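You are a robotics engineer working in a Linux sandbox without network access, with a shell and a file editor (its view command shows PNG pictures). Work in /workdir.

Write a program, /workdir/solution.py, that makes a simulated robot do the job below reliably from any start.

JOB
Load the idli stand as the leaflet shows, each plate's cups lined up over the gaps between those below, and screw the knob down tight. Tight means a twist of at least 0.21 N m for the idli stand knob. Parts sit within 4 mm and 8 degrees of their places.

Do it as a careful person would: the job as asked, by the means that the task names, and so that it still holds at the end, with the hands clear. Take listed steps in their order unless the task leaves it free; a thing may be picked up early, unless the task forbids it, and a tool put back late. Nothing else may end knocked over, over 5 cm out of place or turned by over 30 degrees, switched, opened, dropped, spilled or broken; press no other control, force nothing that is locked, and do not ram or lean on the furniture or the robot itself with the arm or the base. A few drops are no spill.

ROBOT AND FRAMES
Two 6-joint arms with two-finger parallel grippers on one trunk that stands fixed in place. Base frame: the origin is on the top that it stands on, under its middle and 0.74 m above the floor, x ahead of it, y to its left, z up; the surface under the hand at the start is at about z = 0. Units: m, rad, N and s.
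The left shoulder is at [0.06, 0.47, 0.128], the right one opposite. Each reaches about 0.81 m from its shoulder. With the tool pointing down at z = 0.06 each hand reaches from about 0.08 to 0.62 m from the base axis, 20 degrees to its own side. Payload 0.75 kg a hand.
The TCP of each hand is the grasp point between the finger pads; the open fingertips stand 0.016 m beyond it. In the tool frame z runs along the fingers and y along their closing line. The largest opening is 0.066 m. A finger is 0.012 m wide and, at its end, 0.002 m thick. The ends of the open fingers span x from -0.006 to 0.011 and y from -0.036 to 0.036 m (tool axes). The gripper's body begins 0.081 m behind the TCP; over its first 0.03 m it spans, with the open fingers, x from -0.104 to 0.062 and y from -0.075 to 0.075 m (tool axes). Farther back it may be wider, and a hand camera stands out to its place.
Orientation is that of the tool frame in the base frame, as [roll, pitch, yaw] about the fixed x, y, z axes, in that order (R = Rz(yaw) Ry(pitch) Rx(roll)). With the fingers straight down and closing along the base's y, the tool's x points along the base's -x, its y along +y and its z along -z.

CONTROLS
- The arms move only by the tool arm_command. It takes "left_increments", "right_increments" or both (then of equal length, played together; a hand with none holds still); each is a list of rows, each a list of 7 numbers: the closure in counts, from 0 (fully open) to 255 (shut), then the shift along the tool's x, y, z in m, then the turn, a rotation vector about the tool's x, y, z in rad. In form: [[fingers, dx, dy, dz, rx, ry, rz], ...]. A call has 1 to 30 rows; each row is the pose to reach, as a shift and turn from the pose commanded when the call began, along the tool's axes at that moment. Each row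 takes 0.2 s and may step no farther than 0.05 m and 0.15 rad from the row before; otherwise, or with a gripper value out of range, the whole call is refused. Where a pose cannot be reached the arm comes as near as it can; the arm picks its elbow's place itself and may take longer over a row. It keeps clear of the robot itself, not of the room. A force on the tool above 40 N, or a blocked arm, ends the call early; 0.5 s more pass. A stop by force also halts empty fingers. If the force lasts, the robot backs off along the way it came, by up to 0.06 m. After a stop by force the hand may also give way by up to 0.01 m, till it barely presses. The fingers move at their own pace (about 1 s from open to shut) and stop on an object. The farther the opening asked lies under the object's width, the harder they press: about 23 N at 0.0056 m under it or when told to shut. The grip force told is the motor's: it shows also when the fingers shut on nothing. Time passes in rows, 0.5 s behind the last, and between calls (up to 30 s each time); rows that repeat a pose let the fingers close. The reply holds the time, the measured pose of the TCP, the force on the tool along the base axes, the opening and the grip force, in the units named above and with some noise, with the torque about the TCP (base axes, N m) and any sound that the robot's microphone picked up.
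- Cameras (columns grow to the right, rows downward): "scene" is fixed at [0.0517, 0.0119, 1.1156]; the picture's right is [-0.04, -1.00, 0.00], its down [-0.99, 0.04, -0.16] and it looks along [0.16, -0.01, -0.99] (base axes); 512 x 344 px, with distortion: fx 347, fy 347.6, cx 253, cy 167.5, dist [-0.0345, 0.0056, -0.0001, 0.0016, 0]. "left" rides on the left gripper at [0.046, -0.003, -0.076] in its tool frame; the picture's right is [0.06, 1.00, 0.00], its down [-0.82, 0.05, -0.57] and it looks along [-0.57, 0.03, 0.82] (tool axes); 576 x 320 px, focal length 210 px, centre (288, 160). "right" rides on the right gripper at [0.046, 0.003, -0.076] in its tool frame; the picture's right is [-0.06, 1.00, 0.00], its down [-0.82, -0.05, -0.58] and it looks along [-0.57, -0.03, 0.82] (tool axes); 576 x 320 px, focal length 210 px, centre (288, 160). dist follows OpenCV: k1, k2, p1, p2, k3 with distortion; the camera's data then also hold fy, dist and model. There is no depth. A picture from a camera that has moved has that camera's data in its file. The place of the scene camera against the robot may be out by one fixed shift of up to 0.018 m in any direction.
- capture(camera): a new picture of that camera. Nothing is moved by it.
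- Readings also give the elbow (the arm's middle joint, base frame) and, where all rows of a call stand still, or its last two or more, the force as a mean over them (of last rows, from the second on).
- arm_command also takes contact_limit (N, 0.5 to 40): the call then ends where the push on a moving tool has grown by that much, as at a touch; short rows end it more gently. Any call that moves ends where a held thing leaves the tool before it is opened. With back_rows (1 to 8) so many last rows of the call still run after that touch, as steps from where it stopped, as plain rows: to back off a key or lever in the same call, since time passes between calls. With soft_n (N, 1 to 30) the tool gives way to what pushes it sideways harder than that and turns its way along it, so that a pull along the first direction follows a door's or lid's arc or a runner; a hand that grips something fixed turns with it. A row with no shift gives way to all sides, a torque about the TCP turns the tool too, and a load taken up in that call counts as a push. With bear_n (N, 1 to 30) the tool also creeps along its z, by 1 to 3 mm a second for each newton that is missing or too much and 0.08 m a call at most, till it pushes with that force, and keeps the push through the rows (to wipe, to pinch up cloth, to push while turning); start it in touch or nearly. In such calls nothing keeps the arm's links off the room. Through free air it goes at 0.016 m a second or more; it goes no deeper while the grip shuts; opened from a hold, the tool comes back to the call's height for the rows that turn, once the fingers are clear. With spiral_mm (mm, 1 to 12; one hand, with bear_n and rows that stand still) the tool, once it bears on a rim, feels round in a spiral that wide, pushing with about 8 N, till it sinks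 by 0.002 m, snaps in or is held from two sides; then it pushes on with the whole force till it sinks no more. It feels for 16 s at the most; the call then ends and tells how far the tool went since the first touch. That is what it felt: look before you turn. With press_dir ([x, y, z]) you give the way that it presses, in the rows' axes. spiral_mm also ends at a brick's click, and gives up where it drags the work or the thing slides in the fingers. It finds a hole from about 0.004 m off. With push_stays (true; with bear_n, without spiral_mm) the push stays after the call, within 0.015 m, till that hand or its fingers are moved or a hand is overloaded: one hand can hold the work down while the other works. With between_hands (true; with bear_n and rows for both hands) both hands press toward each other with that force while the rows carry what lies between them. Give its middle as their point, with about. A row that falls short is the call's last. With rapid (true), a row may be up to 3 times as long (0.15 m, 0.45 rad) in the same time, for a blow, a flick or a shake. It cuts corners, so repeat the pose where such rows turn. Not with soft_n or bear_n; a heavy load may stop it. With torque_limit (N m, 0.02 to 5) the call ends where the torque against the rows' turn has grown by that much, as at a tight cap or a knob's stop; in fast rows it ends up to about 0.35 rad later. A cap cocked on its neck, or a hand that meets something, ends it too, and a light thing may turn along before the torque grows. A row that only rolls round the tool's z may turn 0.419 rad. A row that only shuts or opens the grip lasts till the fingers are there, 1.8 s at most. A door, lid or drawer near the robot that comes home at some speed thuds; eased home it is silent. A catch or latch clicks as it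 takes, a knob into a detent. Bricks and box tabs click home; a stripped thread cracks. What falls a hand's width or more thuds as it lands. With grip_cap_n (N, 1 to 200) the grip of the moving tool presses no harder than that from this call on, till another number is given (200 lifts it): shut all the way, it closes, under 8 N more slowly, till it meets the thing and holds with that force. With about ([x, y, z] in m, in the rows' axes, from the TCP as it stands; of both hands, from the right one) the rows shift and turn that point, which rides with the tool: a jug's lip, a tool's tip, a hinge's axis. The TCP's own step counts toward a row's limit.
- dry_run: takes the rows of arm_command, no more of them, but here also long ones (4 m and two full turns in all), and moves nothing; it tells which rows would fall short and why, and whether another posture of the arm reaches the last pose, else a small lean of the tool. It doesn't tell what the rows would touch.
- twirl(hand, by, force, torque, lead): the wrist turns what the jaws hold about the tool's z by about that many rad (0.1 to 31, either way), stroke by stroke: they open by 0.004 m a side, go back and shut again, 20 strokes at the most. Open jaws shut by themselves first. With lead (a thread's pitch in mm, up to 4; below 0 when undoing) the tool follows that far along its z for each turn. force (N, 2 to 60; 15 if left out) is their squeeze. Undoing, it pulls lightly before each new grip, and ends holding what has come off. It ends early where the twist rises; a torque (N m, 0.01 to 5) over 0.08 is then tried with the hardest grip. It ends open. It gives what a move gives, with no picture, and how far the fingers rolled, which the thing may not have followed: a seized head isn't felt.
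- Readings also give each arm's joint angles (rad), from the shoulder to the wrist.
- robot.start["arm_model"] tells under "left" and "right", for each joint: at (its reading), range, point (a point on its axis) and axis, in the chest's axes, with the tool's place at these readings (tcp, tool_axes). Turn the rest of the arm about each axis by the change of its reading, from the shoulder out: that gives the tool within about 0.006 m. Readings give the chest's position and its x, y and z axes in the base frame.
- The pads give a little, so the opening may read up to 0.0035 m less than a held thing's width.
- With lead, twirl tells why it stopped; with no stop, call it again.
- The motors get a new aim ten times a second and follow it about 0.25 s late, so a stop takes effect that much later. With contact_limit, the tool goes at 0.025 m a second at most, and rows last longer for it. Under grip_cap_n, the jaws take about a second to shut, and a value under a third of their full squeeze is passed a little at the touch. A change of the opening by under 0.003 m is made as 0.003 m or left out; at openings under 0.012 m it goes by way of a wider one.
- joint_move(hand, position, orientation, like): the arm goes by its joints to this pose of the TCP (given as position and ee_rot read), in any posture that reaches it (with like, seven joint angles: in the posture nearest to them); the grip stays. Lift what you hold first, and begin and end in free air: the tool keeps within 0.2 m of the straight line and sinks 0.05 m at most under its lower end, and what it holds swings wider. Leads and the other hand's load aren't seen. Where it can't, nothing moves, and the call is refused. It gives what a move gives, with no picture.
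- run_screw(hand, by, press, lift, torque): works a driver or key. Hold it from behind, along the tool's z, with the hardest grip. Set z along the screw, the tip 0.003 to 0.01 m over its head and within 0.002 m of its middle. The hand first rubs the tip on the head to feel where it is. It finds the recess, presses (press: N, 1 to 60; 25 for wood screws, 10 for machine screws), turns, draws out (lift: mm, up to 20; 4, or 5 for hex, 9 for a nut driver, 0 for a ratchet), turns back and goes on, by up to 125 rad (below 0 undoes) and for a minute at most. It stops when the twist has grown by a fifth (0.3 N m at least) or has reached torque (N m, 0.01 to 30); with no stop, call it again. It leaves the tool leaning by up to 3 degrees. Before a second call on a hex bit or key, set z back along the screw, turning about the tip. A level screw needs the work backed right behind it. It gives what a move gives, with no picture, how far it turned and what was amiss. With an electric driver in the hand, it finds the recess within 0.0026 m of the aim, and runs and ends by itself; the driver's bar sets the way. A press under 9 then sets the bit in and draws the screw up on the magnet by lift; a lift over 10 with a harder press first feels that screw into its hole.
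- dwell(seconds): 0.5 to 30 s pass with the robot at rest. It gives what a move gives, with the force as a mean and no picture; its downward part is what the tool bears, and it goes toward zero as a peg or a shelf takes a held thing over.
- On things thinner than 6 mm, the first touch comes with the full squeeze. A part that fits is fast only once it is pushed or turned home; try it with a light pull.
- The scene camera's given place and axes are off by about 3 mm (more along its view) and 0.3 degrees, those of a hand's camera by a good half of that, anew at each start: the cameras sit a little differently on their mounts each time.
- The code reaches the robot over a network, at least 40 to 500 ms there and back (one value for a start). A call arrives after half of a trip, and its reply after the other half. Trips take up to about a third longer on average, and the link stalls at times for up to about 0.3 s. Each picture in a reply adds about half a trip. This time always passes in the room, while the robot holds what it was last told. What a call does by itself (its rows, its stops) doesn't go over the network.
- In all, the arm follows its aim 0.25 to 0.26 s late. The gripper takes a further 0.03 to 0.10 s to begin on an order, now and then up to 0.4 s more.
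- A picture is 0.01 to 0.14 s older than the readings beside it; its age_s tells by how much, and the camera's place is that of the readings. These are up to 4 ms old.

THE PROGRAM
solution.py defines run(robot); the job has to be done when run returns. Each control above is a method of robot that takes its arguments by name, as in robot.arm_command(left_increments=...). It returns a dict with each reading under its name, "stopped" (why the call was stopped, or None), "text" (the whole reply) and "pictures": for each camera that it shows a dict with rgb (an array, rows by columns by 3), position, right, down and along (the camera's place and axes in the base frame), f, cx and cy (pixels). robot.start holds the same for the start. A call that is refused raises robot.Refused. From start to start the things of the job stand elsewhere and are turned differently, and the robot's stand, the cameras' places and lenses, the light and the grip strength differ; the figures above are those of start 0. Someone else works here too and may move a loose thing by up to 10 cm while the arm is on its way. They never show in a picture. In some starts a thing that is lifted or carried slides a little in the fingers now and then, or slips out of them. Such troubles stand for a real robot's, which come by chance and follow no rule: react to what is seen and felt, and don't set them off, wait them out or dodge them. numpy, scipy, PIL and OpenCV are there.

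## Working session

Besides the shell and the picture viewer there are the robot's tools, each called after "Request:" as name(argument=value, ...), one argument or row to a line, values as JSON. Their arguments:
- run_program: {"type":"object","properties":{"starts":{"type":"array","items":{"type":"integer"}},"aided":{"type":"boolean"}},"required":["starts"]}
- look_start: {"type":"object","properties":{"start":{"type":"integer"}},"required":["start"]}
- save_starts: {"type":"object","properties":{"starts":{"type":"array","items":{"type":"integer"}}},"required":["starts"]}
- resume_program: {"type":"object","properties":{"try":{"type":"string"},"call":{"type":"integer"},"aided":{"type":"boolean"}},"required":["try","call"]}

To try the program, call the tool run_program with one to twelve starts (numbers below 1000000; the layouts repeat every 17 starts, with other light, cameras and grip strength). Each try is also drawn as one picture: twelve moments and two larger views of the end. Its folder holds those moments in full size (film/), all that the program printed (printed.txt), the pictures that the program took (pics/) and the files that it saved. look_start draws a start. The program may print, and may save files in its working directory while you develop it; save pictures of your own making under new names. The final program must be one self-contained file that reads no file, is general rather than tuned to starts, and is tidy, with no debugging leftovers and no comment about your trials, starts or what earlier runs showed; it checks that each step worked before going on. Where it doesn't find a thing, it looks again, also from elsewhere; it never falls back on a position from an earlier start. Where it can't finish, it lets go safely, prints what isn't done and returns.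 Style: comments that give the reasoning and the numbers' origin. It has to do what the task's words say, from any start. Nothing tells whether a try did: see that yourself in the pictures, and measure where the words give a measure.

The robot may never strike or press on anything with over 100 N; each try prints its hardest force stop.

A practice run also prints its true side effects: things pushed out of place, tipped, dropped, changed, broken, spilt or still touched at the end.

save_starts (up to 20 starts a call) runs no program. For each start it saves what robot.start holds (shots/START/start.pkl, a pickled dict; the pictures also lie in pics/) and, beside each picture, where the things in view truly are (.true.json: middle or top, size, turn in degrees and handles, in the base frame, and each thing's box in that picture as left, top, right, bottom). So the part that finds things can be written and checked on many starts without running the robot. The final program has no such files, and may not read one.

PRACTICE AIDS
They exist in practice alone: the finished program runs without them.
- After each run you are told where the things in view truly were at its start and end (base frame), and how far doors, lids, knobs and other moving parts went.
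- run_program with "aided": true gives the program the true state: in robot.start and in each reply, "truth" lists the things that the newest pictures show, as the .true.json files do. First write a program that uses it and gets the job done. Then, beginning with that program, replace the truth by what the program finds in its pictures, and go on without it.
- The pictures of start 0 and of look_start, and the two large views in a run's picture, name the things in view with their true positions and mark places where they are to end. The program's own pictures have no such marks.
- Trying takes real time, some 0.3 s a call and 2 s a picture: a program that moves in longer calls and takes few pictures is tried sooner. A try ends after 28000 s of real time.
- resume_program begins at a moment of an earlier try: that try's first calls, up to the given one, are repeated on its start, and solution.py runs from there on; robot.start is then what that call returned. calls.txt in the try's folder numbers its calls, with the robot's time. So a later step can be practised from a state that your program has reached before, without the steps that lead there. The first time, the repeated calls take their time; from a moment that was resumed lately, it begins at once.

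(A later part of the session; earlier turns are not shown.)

```bash
cd /workdir; for d in 066_start326 066_start329; do echo $d; grep -E "roll -?[0-9]\.|STROKE" runs/$d/trace.txt | sed -E 's/q5 .*aim [-0-9.]+ //; s/None //; s/\| pl 0\.[0-9]+//g' | cut -c1-170 | tail -32; done
```

```text
066_start326
[718 1181]  roll 0.40 [256.5 -80.1 172.2] [-0.4  2.  13.6] T 0.09 w 0.0293 st [0.256, -0.076] y-91  y178  y-48  y175  y128 | co 0.14 y-9 | kn 0.15 y-31
[719 1183]  roll 0.40 [256.6 -79.8 172.1] [ 0.   2.1 15. ] T 0.08 w 0.0293 st [0.256, -0.076] y-91  y178  y-48  y175  y128 | co 0.14 y-9 | kn 0.15 y-54
[720 1184]  roll 0.40 [256.8 -79.6 172. ] [-1.3  1.4 12. ] T 0.08 w 0.0293 st [0.256, -0.076] y-91  y178  y-48  y175  y128 | co 0.14 y-9 | kn 0.15 y-77
[721 1186]  roll 0.21 [256.9 -79.6 172. ] [-1.9 -0.3 11.2] T 0.06 w 0.0293 st [0.256, -0.076] y-91  y178  y-48  y175  y128 | co 0.14 y-9 | kn 0.15 y-89
[724 1189] STROKE twist 0.076 knob [256.98 -80.22 150.61] yaw -142.3
[726 1194]  roll -4.71 [259.9 -81.3 171.1] [2.4 3.1 2.8] T -0.07 w 0.0502 st [0.256, -0.076] y-91  y178  y-48  y175  y128 | co 0.14 y-9 | kn 0.15 y-90
[735 1206]  roll 0.40 [257.4 -80.2 174.1] [ 6.7 10.5  9.6] T 0.12 w 0.0293 st [0.256, -0.076] y-91  y178  y-48  y175  y128 | co 0.14 y-9 | kn 0.15 y-112
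[736 1207]  roll 0.40 [257.4 -80.3 174. ] [2.9 2.7 2.8] T 0.07 w 0.0293 st [0.256, -0.076] y-91  y178  y-48  y175  y128 | co 0.14 y-9 | kn 0.15 y-135
[737 1209]  roll 0.40 [257.3 -80.5 173.9] [3.4 2.2 1.1] T 0.05 w 0.0293 st [0.256, -0.076] y-91  y178  y-48  y175  y128 | co 0.14 y-9 | kn 0.15 y-158
[738 1210]  roll 0.40 [256.9 -80.4 173.5] [-3.4 -7.6 -0.8] T 0.0 w 0.0293 st [0.255, -0.076] y-91  y178  y-48  y175  y128 | co 0.14 y-9 | kn 0.15 y179
[739 1212]  roll 0.40 [256.7 -80.4 173.5] [1.8 1.7 2.6] T 0.07 w 0.0293 st [0.255, -0.076] y-91  y178  y-48  y175  y128 | co 0.14 y-9 | kn 0.149 y156
[740 1214]  roll 0.40 [256.5 -80.4 173.4] [2.1 2.5 2.9] T 0.05 w 0.0293 st [0.255, -0.076] y-91  y178  y-48  y175  y128 | co 0.14 y-9 | kn 0.149 y133
[741 1215]  roll 0.40 [256.5 -80.6 173.4] [3.2 4.3 4. ] T 0.08 w 0.0293 st [0.255, -0.076] y-91  y178  y-48  y175  y128 | co 0.14 y-9 | kn 0.149 y110
[742 1217]  roll 0.40 [256.5 -80.5 173.3] [ 6.6 13.2 10.5] T 0.12 w 0.0293 st [0.255, -0.076] y-91  y178  y-48  y175  y128 | co 0.14 y-9 | kn 0.149 y87
[743 1218]  roll 0.40 [256.3 -80.4 173.2] [1.3 1.2 1.9] T 0.08 w 0.0293 st [0.255, -0.076] y-91  y178  y-48  y175  y128 | co 0.14 y-9 | kn 0.149 y64
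[744 1220]  roll 0.40 [256.3 -80.2 173.2] [3. 2. 0.] T 0.07 w 0.0293 st [0.255, -0.076] y-91  y178  y-48  y175  y128 | co 0.14 y-9 | kn 0.149 y41
[745 1221]  roll 0.40 [256.3 -80.1 173.1] [-1.7 -2.5  0.1] T 0.12 w 0.0293 st [0.255, -0.077] y-91  y178  y-48  y175  y128 | co 0.14 y-9 | kn 0.149 y18
[746 1223]  roll 0.10 [256.4 -80.1 173. ] [ 0.1 -1.1  0.3] T 0.06 w 0.0293 st [0.255, -0.077] y-91  y178  y-48  y175  y128 | co 0.14 y-9 | kn 0.149 y12
[748 1225]  roll 0.20 [256.3 -79.8 173. ] [0.5 1.7 0. ] T 0.11 w 0.0293 st [0.255, -0.077] y-91  y178  y-48  y175  y128 | co 0.14 y-9 | kn 0.149 y1
[751 1227] STROKE twist 0.061 knob [256.84 -80.78 149.34] yaw -142.5
[753 1233]  roll -4.71 [255.9 -80.4 174.8] [ 4.3  6.2 -1.2] T -0.07 w 0.0502 st [0.255, -0.077] y-91  y178  y-48  y175  y128 | co 0.14 y-9 | kn 0.149 y1
[759 1240]  roll 0.40 [258.3 -80.3 171.5] [ 1.7  3.9 17.7] T 0.15 w 0.0293 st [0.255, -0.077] y-91  y178  y-49  y175  y127 | co 0.14 y-10 | kn 0.149 y-22
[760 1242]  roll 0.10 [258.3 -80.4 171.4] [ 1.6  4.3 17.7] T 0.13 w 0.0293 st [0.255, -0.077] y-91  y178  y-49  y174  y127 | co 0.14 y-11 | kn 0.149 y-28
[762 1244]  roll 0.40 [258.1 -81.  171.6] [ 0.1 -0.4 14.1] T 0.16 w 0.0293 st [0.255, -0.077] y-91  y178  y-49  y174  y126 | co 0.14 y-11 | kn 0.149 y-51
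[763 1245]  roll 0.10 [258.1 -81.1 171.6] [ 0.3 -0.2 15.2] T 0.16 w 0.0293 st [0.255, -0.077] y-91  y178  y-49  y174  y126 | co 0.14 y-11 | kn 0.149 y-56
[765 1247]  roll 0.10 [258.  -81.2 171.5] [ 0.5  0.9 15.9] T 0.24 w 0.0293 st [0.255, -0.076] y-91  y178  y-49  y174  y126 | co 0.14 y-11 | kn 0.149 y-62
[767 1249]  roll 0.10 [258.1 -81.4 171.5] [ 0.8  1.7 17.3] T 0.23 w 0.0293 st [0.255, -0.076] y-91  y178  y-49  y174  y126 | co 0.14 y-12 | kn 0.149 y-68
[769 1250]  roll 0.10 [258.  -81.4 171.5] [ 2.   1.4 17.4] T 0.24 w 0.0293 st [0.255, -0.076] y-91  y178  y-49  y173  y126 | co 0.14 y-12 | kn 0.149 y-73
[771 1252]  roll 0.10 [257.9 -81.4 171.4] [ 0.3 -0.3 15.1] T 0.26 w 0.0293 st [0.255, -0.076] y-91  y178  y-49  y173  y126 | co 0.14 y-12 | kn 0.149 y-79
[773 1254]  roll 0.10 [257.8 -81.5 171.4] [ 1.1  1.  17.1] T 0.32 w 0.0293 st [0.255, -0.076] y-91  y178  y-50  y173  y126 | co 0.14 y-12 | kn 0.149 y-84
[775 1256]  roll 0.10 [257.6 -81.4 171. ] [-4.  -7.1  8.7] T 0.36 w 0.0293 st [0.255, -0.076] y-91  y178  y-50  y173  y125 | co 0.14 y-12 | kn 0.149 y-90
[779 1259] STROKE twist 0.312 knob [256.78 -80.22 149.31] yaw -145.1
066_start329
[702 1120]  roll 0.40 [287.2 -22.1 173.5] [2.  2.6 0.5] T 0.08 w 0.0292 st [0.285, -0.023] y162  y-96  y-52  y-99  y-56 | co 0.14 y-34 | kn 0.15 y-101
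[703 1122]  roll 0.40 [287.  -22.1 173.4] [2.4 3.6 2.3] T 0.0 w 0.0292 st [0.285, -0.023] y162  y-96  y-52  y-99  y-56 | co 0.14 y-34 | kn 0.15 y-124
[704 1123]  roll 0.40 [287.  -21.7 173.4] [ 8.2 15.8  7.7] T 0.08 w 0.0292 st [0.285, -0.023] y162  y-96  y-52  y-99  y-56 | co 0.14 y-34 | kn 0.15 y-147
[705 1125]  roll 0.40 [287.  -21.7 173.4] [2.9 3.6 1.6] T 0.09 w 0.0292 st [0.285, -0.024] y162  y-96  y-53  y-99  y-56 | co 0.14 y-34 | kn 0.15 y-170
[706 1126]  roll 0.40 [287.  -21.5 173.3] [ 8.3 14.2  6.3] T 0.04 w 0.0292 st [0.285, -0.024] y162  y-96  y-53  y-99  y-56 | co 0.14 y-34 | kn 0.15 y167
[707 1128]  roll 0.40 [287.1 -21.5 173.2] [ 8.4 16.4  7.2] T 0.08 w 0.0292 st [0.285, -0.024] y162  y-96  y-53  y-99  y-56 | co 0.14 y-34 | kn 0.15 y144
[708 1130]  roll 0.31 [286.6 -21.8 173.2] [ -9.4 -18.6  -6.3] T 0.08 w 0.0292 st [0.284, -0.024] y162  y-96  y-52  y-99  y-56 | co 0.14 y-33 | kn 0.15 y126
[711 1132] STROKE twist 0.057 knob [286.67 -22.27 151.15] yaw -55.1
[713 1138]  roll -4.71 [285.1 -22.9 175.9] [ 0.2  0.8 -3.7] T -0.03 w 0.0502 st [0.284, -0.024] y162  y-96  y-52  y-98  y-55 | co 0.14 y-33 | kn 0.15 y126
[722 1149]  roll 0.40 [288.1 -22.6 175.1] [-2.9 -5.6  0.6] T 0.08 w 0.0292 st [0.284, -0.024] y162  y-96  y-52  y-98  y-55 | co 0.14 y-33 | kn 0.15 y103
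[723 1151]  roll 0.40 [288. -23. 175.] [-2.3 -5.6  1.2] T 0.06 w 0.0292 st [0.284, -0.024] y162  y-96  y-52  y-98  y-55 | co 0.14 y-33 | kn 0.15 y80
[724 1152]  roll 0.40 [287.6 -23.2 175.1] [0.1 0.5 2.8] T 0.07 w 0.0292 st [0.284, -0.024] y162  y-96  y-52  y-99  y-56 | co 0.14 y-33 | kn 0.15 y57
[725 1154]  roll 0.40 [287.  -23.1 175. ] [ 7.6 12.3 10.2] T 0.08 w 0.0292 st [0.284, -0.024] y162  y-96  y-52  y-99  y-56 | co 0.14 y-34 | kn 0.15 y34
[726 1155]  roll 0.40 [286.5 -23.2 174.9] [ 9.9 19.1 12.9] T 0.08 w 0.0292 st [0.284, -0.024] y162  y-96  y-52  y-99  y-56 | co 0.14 y-34 | kn 0.15 y12
[727 1157]  roll 0.40 [286.  -23.3 174.8] [-4.8 -8.2  0.2] T 0.09 w 0.0292 st [0.284, -0.024] y162  y-96  y-52  y-99  y-56 | co 0.14 y-34 | kn 0.149 y-12
[728 1158]  roll 0.40 [285.6 -23.  174.6] [ 7.8 17.7 13.4] T 0.04 w 0.0292 st [0.284, -0.024] y162  y-96  y-52  y-99  y-56 | co 0.14 y-34 | kn 0.149 y-34
[729 1160]  roll 0.40 [285.3 -22.7 174.6] [-3.4 -3.3 -0.1] T 0.05 w 0.0292 st [0.284, -0.024] y162  y-96  y-52  y-99  y-56 | co 0.14 y-34 | kn 0.149 y-57
[730 1162]  roll 0.40 [285.1 -22.3 174.5] [-2.1 -0.7  0.3] T 0.05 w 0.0292 st [0.284, -0.024] y162  y-96  y-52  y-99  y-56 | co 0.14 y-33 | kn 0.149 y-80
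[731 1163]  roll 0.40 [285.2 -22.  174.4] [ -9.5 -14.5  -1.8] T 0.08 w 0.0292 st [0.284, -0.025] y162  y-96  y-52  y-98  y-55 | co 0.14 y-33 | kn 0.149 y-103
[732 1165]  roll 0.40 [285.5 -21.7 174.3] [-4.5 -7.5  1.1] T 0.11 w 0.0292 st [0.284, -0.025] y162  y-96  y-52  y-98  y-55 | co 0.14 y-33 | kn 0.149 y-126
[733 1166]  roll 0.31 [285.8 -21.4 174.4] [-5.6 -7.7  0.4] T 0.08 w 0.0292 st [0.284, -0.025] y162  y-96  y-52  y-98  y-55 | co 0.14 y-33 | kn 0.149 y-144
[736 1169] STROKE twist 0.059 knob [285.94 -22.97 150.21] yaw -54.8
[738 1174]  roll -4.71 [288.5 -22.4 176.9] [11.8 22.   6.8] T 0.02 w 0.0502 st [0.284, -0.025] y162  y-96  y-52  y-98  y-55 | co 0.14 y-33 | kn 0.149 y-144
[747 1185]  roll 0.40 [286.7 -23.5 173.6] [3.  7.5 4.4] T 0.06 w 0.0292 st [0.284, -0.025] y162  y-96  y-52  y-99  y-56 | co 0.14 y-34 | kn 0.149 y-167
[748 1187]  roll 0.40 [287.1 -23.4 173.5] [ 4.1 11.5  3.8] T 0.07 w 0.0292 st [0.284, -0.025] y162  y-96  y-52  y-99  y-56 | co 0.14 y-34 | kn 0.149 y170
[749 1188]  roll 0.40 [286.9 -23.6 173.4] [-3.2 -4.5  0.4] T 0.12 w 0.0292 st [0.284, -0.025] y162  y-96  y-53  y-99  y-56 | co 0.14 y-34 | kn 0.149 y148
[750 1190]  roll 0.40 [286.8 -23.7 173.3] [ 8.3 18.9 11.5] T 0.21 w 0.0292 st [0.284, -0.025] y162  y-96  y-53  y-99  y-56 | co 0.14 y-34 | kn 0.149 y125
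[751 1191]  roll 0.10 [286.7 -23.8 173.3] [ 7.4 16.3  8.5] T 0.22 w 0.0292 st [0.284, -0.025] y162  y-96  y-53  y-99  y-57 | co 0.14 y-35 | kn 0.149 y119
[753 1193]  roll 0.10 [286.5 -24.5 173. ] [-1.  -4.  -0.5] T 0.29 w 0.0292 st [0.284, -0.026] y161  y-97  y-54  y-100  y-58 | co 0.14 y-36 | kn 0.149 y114
[755 1195]  roll 0.10 [286.4 -24.6 173.1] [-4.4 -9.3  0.2] T 0.3 w 0.0292 st [0.284, -0.026] y161  y-97  y-54  y-101  y-58 | co 0.14 y-36 | kn 0.149 y108
[757 1197]  roll 0.10 [286.3 -24.7 173. ] [3.6 8.8 4.9] T 0.33 w 0.0292 st [0.284, -0.026] y161  y-97  y-54  y-101  y-58 | co 0.14 y-36 | kn 0.149 y103
[761 1200] STROKE twist 0.280 knob [286.21 -24.54 149.84] yaw -58.2
```

```bash
cd /workdir; for d in 066_start326 066_start329; do echo $d; grep -E "roll -?[0-9]\.|STROKE|press" runs/$d/trace.txt | sed -E 's/q5 .*aim [-0-9.]+ //; s/None //; s/\| pl 0\.[0-9]+//g' | cut -c1-170 | head -100 | awk 'NR<22 || NR%4==0'; done
```

```text
066_start326
[547 934]  before press 7.0 above -3.9 <knob [0.258, -0.07] z0.145 y43.0 t30>
[548 935]  press 7.0 above -5.0 <knob [0.258, -0.071] z0.146 y43.0 t28>
[549 937]  roll 0.80 [259.3 -78.5 169.9] [-2.  -6.2 20.5] T 0.04 w 0.0289 st [0.256, -0.075] y-91  y180  y-45  y-179  y136 | co 0.14 y26 | kn 0.147 y0 t22
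[549 937]  before press -7.0 above -8.2 <knob [0.259, -0.074] z0.147 y0.0 t22>
[550 938]  press -7.0 above -8.6 <knob [0.259, -0.074] z0.147 y0.0 t20>
[552 939]  press 7.0  
[553 940]  press -7.0  
[555 942] STROKE twist 0.000 knob [256.75 -78.95 151.81] yaw -133.6
[557 946]  roll -3.14 [256.9 -77.9 157.7] [ -5.9 -10.4  -2.7] T -0.05 w 0.0505 st [0.256, -0.075] y-91  y180  y-45  y-179  y136 | co 0.14 y26 | kn 0.149 y0
[564 955]  press 7.0  
[565 957]  roll 0.40 [258.3 -79.8 173.2] [5.8 7.3 7.3] T 0.07 w 0.0293 st [0.256, -0.075] y-91  y180  y-45  y-180  y135 | co 0.14 y24 | kn 0.149 y-23
[566 958]  roll 0.40 [258.1 -79.9 173.2] [-1.3 -4.   0.1] T 0.01 w 0.0293 st [0.256, -0.075] y-91  y180  y-45  y-180  y135 | co 0.14 y24 | kn 0.149 y-45
[567 960]  roll 0.40 [258.6 -80.3 173.1] [2.  1.5 3.6] T 0.03 w 0.0293 st [0.256, -0.075] y-91  y180  y-45  y180  y135 | co 0.14 y23 | kn 0.149 y-69
[568 961]  roll 0.40 [258.2 -80.9 173.1] [ 0.4 -1.4  1.2] T 0.04 w 0.0293 st [0.256, -0.075] y-91  y180  y-45  y180  y134 | co 0.14 y22 | kn 0.149 y-92
[569 963]  roll 0.40 [257.5 -81.  172.9] [4.8 5.7 7.4] T 0.1 w 0.0293 st [0.256, -0.075] y-91  y179  y-46  y179  y134 | co 0.14 y21 | kn 0.149 y-115
[570 964]  roll 0.40 [256.7 -81.  173.2] [ 0.  -1.1  3.2] T 0.0 w 0.0293 st [0.256, -0.075] y-91  y179  y-46  y179  y133 | co 0.14 y17 | kn 0.149 y-137
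[571 966]  roll 0.40 [255.8 -80.8 173.1] [-6.1 -8.2 -0.4] T 0.06 w 0.0293 st [0.256, -0.075] y-91  y179  y-46  y179  y133 | co 0.14 y16 | kn 0.149 y-160 t1
[572 968]  roll 0.40 [255.4 -80.4 173. ] [-0.3  1.1  3.5] T 0.07 w 0.0293 st [0.256, -0.075] y-91  y179  y-46  y178  y133 | co 0.14 y8 | kn 0.149 y177 t1
[573 969]  roll 0.40 [255.2 -79.7 173.3] [-1.5  1.2  3. ] T 0.09 w 0.0293 st [0.256, -0.075] y-91  y179  y-46  y178  y132 | co 0.14 y8 t1 | kn 0.149 y154 t1
[574 971]  roll 0.40 [254.9 -79.2 173. ] [-2.2 -0.2  1.5] T 0.05 w 0.0293 st [0.256, -0.075] y-91  y179  y-46  y178  y132 | co 0.14 y7 | kn 0.149 y132 t1
[575 972]  roll 0.40 [255.2 -78.2 173. ] [2.4 7.  6. ] T 0.05 w 0.0293 st [0.256, -0.075] y-91  y179  y-47  y178  y132 | co 0.14 y6 t1 | kn 0.149 y108 t1
[579 977] STROKE twist 0.040 knob [257.35 -79.74 150.51] yaw -138.9
[591 995]  roll 0.40 [259.2 -79.6 174.5] [4.3 6.6 3.8] T 0.04 w 0.0296 st [0.256, -0.075] y-91  y179  y-47  y177  y131 | co 0.14 y4 | kn 0.149 y44
[595 1001]  roll 0.40 [256.9 -80.5 174.4] [-3.3 -6.5 -0.2] T 0.05 w 0.0296 st [0.256, -0.075] y-91  y179  y-47  y177  y130 | co 0.14 y1 | kn 0.149 y-47
[599 1008]  roll 0.40 [255.9 -78.3 174.3] [2.2 6.6 4.8] T 0.06 w 0.0296 st [0.256, -0.075] y-91  y179  y-48  y176  y130 | co 0.14 y-2 | kn 0.149 y-139 t1
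[604 1014] STROKE twist 0.018 knob [257.47 -79.43 149.82] yaw -140.9
[616 1032]  roll 0.40 [258.8 -79.3 173.7] [1.4 1.7 0.9] T 0.07 w 0.0293 st [0.256, -0.075] y-91  y178  y-48  y176  y129 | co 0.14 y-5 | kn 0.149 y135
[620 1038]  roll 0.40 [257.  -80.5 173.8] [-1.2 -4.   0.9] T 0.04 w 0.0293 st [0.256, -0.075] y-91  y178  y-48  y175  y128 | co 0.14 y-9 | kn 0.149 y43 t1
[624 1045]  roll 0.40 [255.7 -78.5 174.2] [-4.3 -6.2  0.5] T 0.03 w 0.0293 st [0.256, -0.075] y-91  y178  y-48  y175  y128 | co 0.14 y-9 | kn 0.149 y-48 t1
[629 1050] STROKE twist 0.036 knob [257.34 -80.   151.81] yaw -142.4
[638 1065]  roll 0.40 [257.6 -79.2 175.1] [ 7.3 13.4 10.5] T 0.11 w 0.0293 st [0.256, -0.075] y-91  y178  y-48  y175  y128 | co 0.14 y-9 | kn 0.153 y-135
[642 1071]  roll 0.40 [256.7 -79.8 174.7] [5.5 8.6 4.3] T 0.11 w 0.0293 st [0.256, -0.075] y-91  y178  y-48  y175  y128 | co 0.14 y-9 | kn 0.153 y133
[646 1077]  roll 0.40 [256.4 -79.4 174.4] [4.1 8.5 4. ] T 0.08 w 0.0293 st [0.256, -0.075] y-91  y178  y-48  y175  y128 | co 0.14 y-9 | kn 0.153 y41
[651 1083] STROKE twist 0.068 knob [257.07 -79.64 152.68] yaw -142.4
[661 1099]  roll 0.40 [257.2 -79.4 174.5] [4.8 7.5 3.6] T 0.1 w 0.0293 st [0.256, -0.075] y-91  y178  y-48  y175  y128 | co 0.14 y-9 | kn 0.152 y-45
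[665 1105]  roll 0.40 [256.9 -79.9 174.2] [1.1 3.2 0.2] T 0.04 w 0.0293 st [0.256, -0.076] y-91  y178  y-48  y175  y128 | co 0.14 y-9 | kn 0.152 y-137
[669 1111]  roll 0.40 [256.6 -79.7 173.9] [4.8 7.4 2.8] T 0.1 w 0.0293 st [0.256, -0.076] y-91  y178  y-48  y175  y128 | co 0.14 y-9 | kn 0.152 y131
[674 1117] STROKE twist 0.061 knob [256.74 -81.08 152.39] yaw -142.2
[685 1134]  roll 0.40 [257.8 -81.3 174.5] [-3.2 -7.5  9.3] T 0.1 w 0.0293 st [0.255, -0.077] y-91  y178  y-48  y175  y128 | co 0.14 y-9 | kn 0.152 y45
[689 1140]  roll 0.40 [256.3 -81.6 173.9] [-3.1 -7.2 10.7] T 0.09 w 0.0293 st [0.255, -0.077] y-91  y178  y-48  y175  y128 | co 0.14 y-9 | kn 0.151 y-47
[694 1147]  roll 0.40 [255.6 -80.  173.7] [-0.6 -1.1 16.1] T 0.11 w 0.0293 st [0.255, -0.076] y-91  y178  y-48  y175  y128 | co 0.14 y-9 | kn 0.151 y-121
066_start329
[550 899]  before press 7.0 above -4.8 <knob [0.293, -0.025] z0.147 y-170.0 t28>
[551 900]  press 7.0 above -5.3 <knob [0.293, -0.025] z0.146 y-170.0 t30>
[552 902]  roll 0.80 [291.5 -23.9 171.3] [ 3.6  3.8 25.4] T 0.1 w 0.0289 st [0.287, -0.023] y167  y-90  y-44  y-89  y-44 | co 0.14 y63 | kn 0.145 y145 t29
[552 902]  before press -7.0 above -5.8 <knob [0.29, -0.027] z0.145 y145.0 t29>
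[553 903]  press -7.0 above -5.8 <knob [0.29, -0.027] z0.145 y145.0 t29>
[555 904]  press 7.0  
[556 906]  roll 0.40 [290.2 -23.7 171. ] [ 0.5 -1.5 22.3] T 0.05 w 0.0289 st [0.287, -0.022] y166  y-90  y-45  y-90  y-45 | co 0.14 y62 | kn 0.145 y122 t29
[557 908]  roll 0.40 [288.7 -23.2 171. ] [-2.9 -7.1 18.4] T 0.02 w 0.0289 st [0.287, -0.022] y166  y-91  y-45  y-90  y-45 | co 0.14 y62 | kn 0.146 y99 t27
[558 909]  roll 0.40 [287.6 -22.6 171. ] [-0.5  0.1 23.5] T 0.01 w 0.0289 st [0.287, -0.022] y166  y-91  y-45  y-90  y-45 | co 0.14 y62 | kn 0.145 y76 t27
[559 911]  roll 0.40 [286.9 -21.7 170.7] [-0.8 -4.  20.4] T 0.01 w 0.0289 st [0.287, -0.022] y166  y-91  y-45  y-90  y-45 | co 0.14 y62 | kn 0.145 y53 t26
[560 912]  roll 0.40 [286.8 -20.5 170.4] [ 2.1  5.4 22.7] T -0.03 w 0.0289 st [0.287, -0.022] y166  y-91  y-45  y-90  y-45 | co 0.14 y62 | kn 0.146 y31 t24
[561 914]  roll 0.40 [287.  -19.7 170.3] [-3.7 -3.8 15. ] T 0.03 w 0.0289 st [0.287, -0.022] y166  y-91  y-45  y-90  y-45 | co 0.14 y62 | kn 0.146 y7 t22
[562 915]  roll 0.40 [287.8 -19.  169.8] [ 0.4  2.1 16.6] T 0.04 w 0.0289 st [0.287, -0.022] y166  y-91  y-45  y-90  y-45 | co 0.14 y62 | kn 0.146 y-16 t19
[563 917]  roll 0.40 [288.6 -18.9 169. ] [ 6.2 13.9 22.4] T 0.06 w 0.0289 st [0.287, -0.022] y166  y-91  y-45  y-90  y-45 | co 0.14 y62 | kn 0.146 y-39 t16
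[564 918]  roll 0.23 [289.2 -19.2 166.5] [ 2.9  8.8 18. ] T 0.05 w 0.0273 st [0.287, -0.022] y166  y-91  y-45  y-90  y-45 t1 | co 0.139 y62 t2 | kn 0.147 y-54 t9
[565 920]  press -7.0  
[567 921] STROKE twist 0.023 knob [289.59 -21.24 150.67] yaw -44.3
[569 926]  roll -4.71 [289.3 -20.9 161.2] [-4.3 -8.9 -2.1] T -0.01 w 0.0505 st [0.287, -0.022] y166  y-91  y-45  y-90  y-45 | co 0.14 y62 | kn 0.149 y-55
[576 935]  press 7.0  
[577 936]  roll 0.40 [289.3 -20.9 173.6] [ 7.2 14.9  6.2] T -0.01 w 0.0292 st [0.287, -0.022] y166  y-91  y-45  y-90  y-45 | co 0.14 y62 | kn 0.149 y-78
[578 938]  roll 0.40 [289.3 -20.9 173.5] [11.3 24.4 14.2] T 0.07 w 0.0292 st [0.287, -0.022] y166  y-91  y-45  y-91  y-45 | co 0.14 y61 | kn 0.149 y-101
[581 943]  roll 0.40 [289.  -21.1 173.5] [-0.7  0.9  0.1] T 0.04 w 0.0292 st [0.287, -0.022] y166  y-91  y-46  y-91  y-46 | co 0.14 y54 | kn 0.149 y-169
[585 949]  roll 0.40 [288.8 -21.4 173.8] [ -7.1 -15.1  -4.1] T 0.06 w 0.0292 st [0.287, -0.023] y166  y-91  y-46  y-92  y-47 | co 0.14 y53 | kn 0.149 y99
[589 955]  press -7.0  
[602 973]  roll 0.40 [291.8 -20.6 178.3] [1.7 1.2 3.2] T 0.05 w 0.0294 st [0.287, -0.023] y166  y-91  y-46  y-92  y-47 | co 0.14 y52 | kn 0.149 y12
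[606 979]  roll 0.40 [288.7 -21.5 178.2] [-0.1 -1.4  4.2] T 0.06 w 0.0294 st [0.286, -0.021] y164  y-93  y-49  y-95  y-51 | co 0.14 y16 t1 | kn 0.149 y-79 t1
[610 986]  roll 0.40 [286.1 -19.1 178.6] [-4.3 -7.8  0.7] T 0.06 w 0.0294 st [0.286, -0.021] y164  y-94  y-50  y-96  y-53 | co 0.14 y-10 t2 | kn 0.148 y-171 t2
[614 991]  press -7.0  
[627 1010]  roll 0.40 [287.4 -20.5 176.8] [2.5 2.7 1.1] T 0.07 w 0.0292 st [0.287, -0.023] y163  y-96  y-52  y-98  y-55 | co 0.14 y-33 | kn 0.154 y103
[631 1016]  roll 0.40 [288.4 -20.4 176.3] [2.1 0.4 0.4] T 0.05 w 0.0292 st [0.286, -0.024] y162  y-96  y-52  y-98  y-55 | co 0.14 y-33 | kn 0.153 y11
[635 1022]  roll 0.40 [289.7 -22.1 176. ] [ 1.  -1.8  0.2] T 0.09 w 0.0292 st [0.286, -0.024] y162  y-96  y-52  y-98  y-55 | co 0.14 y-33 | kn 0.153 y-81
[639 1028]  press -7.0  
[650 1044]  roll 0.40 [288.1 -21.  175.1] [ 9.  16.7  8.8] T 0.05 w 0.0292 st [0.285, -0.023] y161  y-97  y-53  y-99  y-56 | co 0.14 y-34 | kn 0.153 y-167
[654 1050]  roll 0.40 [287.5 -21.5 174.8] [-1.2  0.2 -1.1] T 0.09 w 0.0292 st [0.285, -0.023] y161  y-97  y-53  y-99  y-56 | co 0.14 y-34 | kn 0.152 y101
[658 1056]  roll 0.40 [287.  -21.3 174.4] [-0.8  1.3  0.2] T 0.09 w 0.0292 st [0.285, -0.023] y161  y-97  y-53  y-99  y-56 | co 0.14 y-34 | kn 0.152 y10
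[662 1062]  press -7.0  
[673 1077]  roll 0.40 [288.2 -21.7 176.5] [ 3.2  7.  20.1] T 0.02 w 0.0292 st [0.285, -0.024] y162  y-96  y-52  y-99  y-56 | co 0.14 y-34 | kn 0.152 y-76
[677 1084]  roll 0.40 [287.5 -22.2 176.1] [ -8.  -16.2   7.2] T 0.07 w 0.0292 st [0.285, -0.024] y162  y-96  y-52  y-99  y-56 | co 0.14 y-34 | kn 0.151 y-168
[681 1090]  roll 0.40 [286.8 -21.  175.5] [-11.5 -20.4   3.3] T 0.1 w 0.0292 st [0.285, -0.023] y162  y-96  y-52  y-99  y-56 | co 0.14 y-34 | kn 0.151 y100
[685 1096]  press -7.0  
[697 1112]  roll 0.40 [287.9 -21.5 173.9] [-1.8 -7.9  0.2] T 0.11 w 0.0292 st [0.285, -0.023] y162  y-96  y-52  y-99  y-56 | co 0.14 y-34 | kn 0.151 y13
```

```bash
cd /workdir; dev/build.sh final; awk 'length>120' solution.py; cp -r src dev/src_067; cp solution.py dev/final_067.py; cat src/a_geom.py | head -215
```

```text
1897 solution.py
import copy
from collections import Counter, namedtuple
from itertools import product

import cv2
import numpy as np

MM = 1e-3
DEG = np.pi / 180
UP = np.array([0.0, 0.0, 1.0])
QUARTER = np.pi / 2
ALL_ROUND = np.arange(24) * 15 * DEG

# ---------------------------------------------------------------- the parts
# Sizes measured in close-up pictures. A part's frame lies on its axis, at the
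# level where it would touch the table.
HEIGHT = {"spacer": 17 * MM, "collar": 9 * MM, "plate": 27 * MM, "knob": 26 * MM, "stand": 162 * MM}
RADIUS = {"spacer": 9.4 * MM, "collar": 13.9 * MM, "plate": 83 * MM, "knob": 16.4 * MM, "stand": 60.3 * MM}
HUB_RADIUS = 10 * MM
SHEET = 14 * MM           # top of a plate's sheet, and of the batter
CUP_RING, CUP_RADIUS = 46.6 * MM, 28.5 * MM
BORE, CHAMFER = 4.3 * MM, 1.0 * MM
FOOT = 3.6 * MM           # thickness of the stand's disc
ROD_RADIUS, THREAD_RADIUS, THREAD_LENGTH = 3.7 * MM, 4.0 * MM, 14 * MM
COUNTERBORE = 5.5 * MM    # the knob slips this far over the rod before its thread begins
# The parts that can topple when they fall: their profiles (radius, height), the height of their thickest part's middle,
# and the tilts at which they come to rest. The knob has a head, a neck and a brass end; at 58 degrees it leans on that.
PROFILE = {"spacer": np.array([[9.4, 0], [9.4, 17]]) * MM,
           "knob": np.array([[9.5, 0], [10, 2.7], [10, 9], [15.9, 11], [15.9, 22.8], [13, 26]]) * MM}
MIDDLE = {"spacer": 8.5 * MM, "knob": 17 * MM}
TILTS = {"spacer": (QUARTER,), "knob": (58 * DEG, QUARTER, 138 * DEG, np.pi)}


# ----------------------------------------------------------------- geometry
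def turn(vector):
    return cv2.Rodrigues(np.asarray(vector, float))[0]


def turn_vector(matrix):
    sine = 0.5 * np.array([matrix[2, 1] - matrix[1, 2], matrix[0, 2] - matrix[2, 0], matrix[1, 0] - matrix[0, 1]])
    size = np.linalg.norm(sine)
    return sine * np.arctan2(size, (np.trace(matrix) - 1) / 2) / max(size, 1e-12)


def frame(position=(0, 0, 0), axes=None):
    pose = np.eye(4)
    pose[:3, 3] = position
    if axes is not None:
        pose[:3, :3] = axes
    return pose


def twist(six):
    """Pose from a shift and a rotation vector."""
    return frame(six[:3], turn(six[3:]))


def spin(axis, angle):
    return frame(axes=turn(np.eye(3)[axis] * angle))


def inverse(pose):
    return frame(-pose[:3, :3].T @ pose[:3, 3], pose[:3, :3].T)


def squared_up(pose):
    """The nearest pose with exactly square axes; rounding errors would otherwise grow from step to step."""
    left, _, right = np.linalg.svd(pose[:3, :3])
    return frame(pose[:3, 3], left @ right)


def alike(pose, other):
    step = inverse(pose) @ other
    return np.linalg.norm(step[:3, 3]) < 15 * MM and np.linalg.norm(turn_vector(step[:3, :3])) < 0.2


def carry(pose, points):
    return points @ pose[:3, :3].T + pose[:3, 3]


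def shifted(pose, shift):
    return frame(shift) @ pose


def adjoint(pose):
    """Takes a small twist given in `pose`'s frame into the frame that `pose` is given in."""
    out = np.zeros((6, 6))
    out[:3, :3] = out[3:, 3:] = pose[:3, :3]
    out[:3, 3:] = np.cross(pose[:3, 3], pose[:3, :3].T).T
    return out


def wrap(angle, period=2 * np.pi):
    return (angle + period / 2) % period - period / 2


def unit(angle):
    angle = np.asarray(angle, float)
    return np.stack([np.cos(angle), np.sin(angle), 0 * angle], -1)


def attitude(heading, lean):
    """Tool axes with the fingers leaning from straight down toward `heading`, the camera behind them."""
    return (spin(2, heading) @ spin(1, np.pi - lean))[:3, :3]


def upright(place, yaw):
    return frame(place, turn(UP * yaw))


def resting(kind, tilt):
    """The pose of a part with its top tilted toward x, as it rests on the table with its middle over the origin."""
    if not tilt:
        return frame()
    height = max(radius * np.sin(tilt) + (MIDDLE[kind] - z) * np.cos(tilt) for radius, z in PROFILE[kind])
    return frame(UP * height) @ spin(1, tilt) @ frame(-UP * MIDDLE[kind])


def heading_of(tool):
    return np.arctan2(-tool[0, 1], tool[1, 1])


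def yaw_of(pose):
    return np.arctan2(pose[1, 0], pose[0, 0])


def posed(x, y, z, yaw, pitch, roll):
    return frame([x, y, z]) @ spin(2, yaw) @ spin(1, pitch) @ spin(0, roll)


def angles_of(pose):
    """Yaw, pitch and roll."""
    return yaw_of(pose), -np.arcsin(pose[2, 0]), np.arctan2(pose[2, 1], pose[2, 2])


def read_pose(reply, side):
    return posed(*reply[side + "_position"], *reply[side + "_ee_rot"][::-1])


def camera_pose(picture):
    axes = np.column_stack([picture["right"], picture["down"], picture["along"]])
    return squared_up(frame(picture["position"], axes))


# --------------------------------------------------------------- arm model
class Chain:
    """Kinematics of one arm: as its motors read it, and as it truly is for given error terms."""

    AXES = (2, 1, 1, 2, 1, 2)
    # Spreads of the error terms. The joints' zero offsets make up the stated
    # 2 to 6 degrees; the mount's spread is the stated one.
    SPREAD = np.concatenate([
        [0.012, 0.012, 0.015, 0.03, 0.03, 0.03],          # joint zeros
        [0.003] * 3 + [0.008] * 3,                        # foot of the arm
        ([0.0004] * 3 + [0.0015] * 3) * 5,                # links
        [0.0015] * 3 + [0.004] * 3,                       # camera mount
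        [0.02] * 4,                                       # sag under its own weight, rad per m of lever
        [0.01] * 4,                                       # more sag under a plate
    ])

    def __init__(self, start, side):
        model = start["arm_model"][side]
        points = np.array(model["point"]) + start["chest position"]
        tcp = np.array(model["tcp"]) + start["chest position"]
        self.shoulder = points[1]
        self.upper = np.linalg.norm(points[3] - points[1])
        self.fore = np.linalg.norm(points[5] - points[3])
        self.hand = np.linalg.norm(tcp - points[5])
        self.mount = inverse(read_pose(start, side)) @ camera_pose(start["pictures"][side])

    def to_wrist(self, pose):
        return pose[:3, 3] - self.hand * pose[:3, 2] - self.shoulder

    def drawn_in(self, pose, span):
        """The pose, shifted level toward the shoulder if its wrist is farther from that than `span`."""
        x, y, z = self.to_wrist(pose)
        return shifted(pose, np.array([x, y, 0]) * min(np.sqrt(span ** 2 - z ** 2) / np.hypot(x, y) - 1, 0))

    def joints(self, pose):
        """Bearing, upper arm's slope, elbow's bend (0 is straight), forearm roll, wrist bend, hand roll."""
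        to_wrist = self.to_wrist(pose)
        span = np.linalg.norm(to_wrist)
        cosine = (span ** 2 - self.upper ** 2 - self.fore ** 2) / (2 * self.upper * self.fore)
        elbow = np.arccos(np.clip(cosine, -1, 1))
        bearing = np.arctan2(to_wrist[1], to_wrist[0])
        slope = np.arccos(to_wrist[2] / span) - np.arctan2(self.fore * np.sin(elbow),
                                                           self.upper + self.fore * np.cos(elbow))
        wrist = (turn(UP * bearing) @ turn([0, slope + elbow, 0])).T @ pose[:3, :3]
        return np.array([bearing, slope, elbow, np.arctan2(wrist[1, 2], wrist[0, 2]),
                         np.arccos(np.clip(wrist[2, 2], -1, 1)), np.arctan2(wrist[2, 1], -wrist[2, 0])])

    def links(self, angles, faults=np.zeros((6, 6))):
        """The frame ahead of each joint, then the tool's."""
        pose, out = frame(self.shoulder), []
        for axis, angle, fault, length in zip(self.AXES, angles, faults, (0, self.upper, self.fore, 0, 0, self.hand)):
            out.append(pose @ twist(fault))
            pose = out[-1] @ spin(axis, angle) @ frame(UP * length)
        return out + [pose]

    def true(self, read, errors, load):
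        """True tool and camera poses for a read pose, and the camera's twist (base frame) per error term."""
        angles = self.joints(read)
        weight_at = read[:3, 3] - 0.1 * read[:3, 2]
        levers = np.zeros((6, 8))
        for j, link in enumerate(self.links(angles)[1:5], 1):
            for k, point in ((j - 1, weight_at), (j + 3, read[:3, 3])):
                levers[j, k] = -np.cross(link[:3, self.AXES[j]], point - link[:3, 3])[2]
        levers[:, 4:] *= load
        links = self.links(angles + errors[:6] + levers @ errors[48:], errors[6:42].reshape(6, 6))
        camera = links[6] @ self.mount @ twist(errors[42:48])
        moves = [adjoint(link) for link in links[:6]]
        by_joint = np.column_stack([move[:, 3 + axis] for move, axis in zip(moves, self.AXES)])
        return links[6], camera, np.hstack([by_joint, *moves, adjoint(camera), by_joint @ levers])
```

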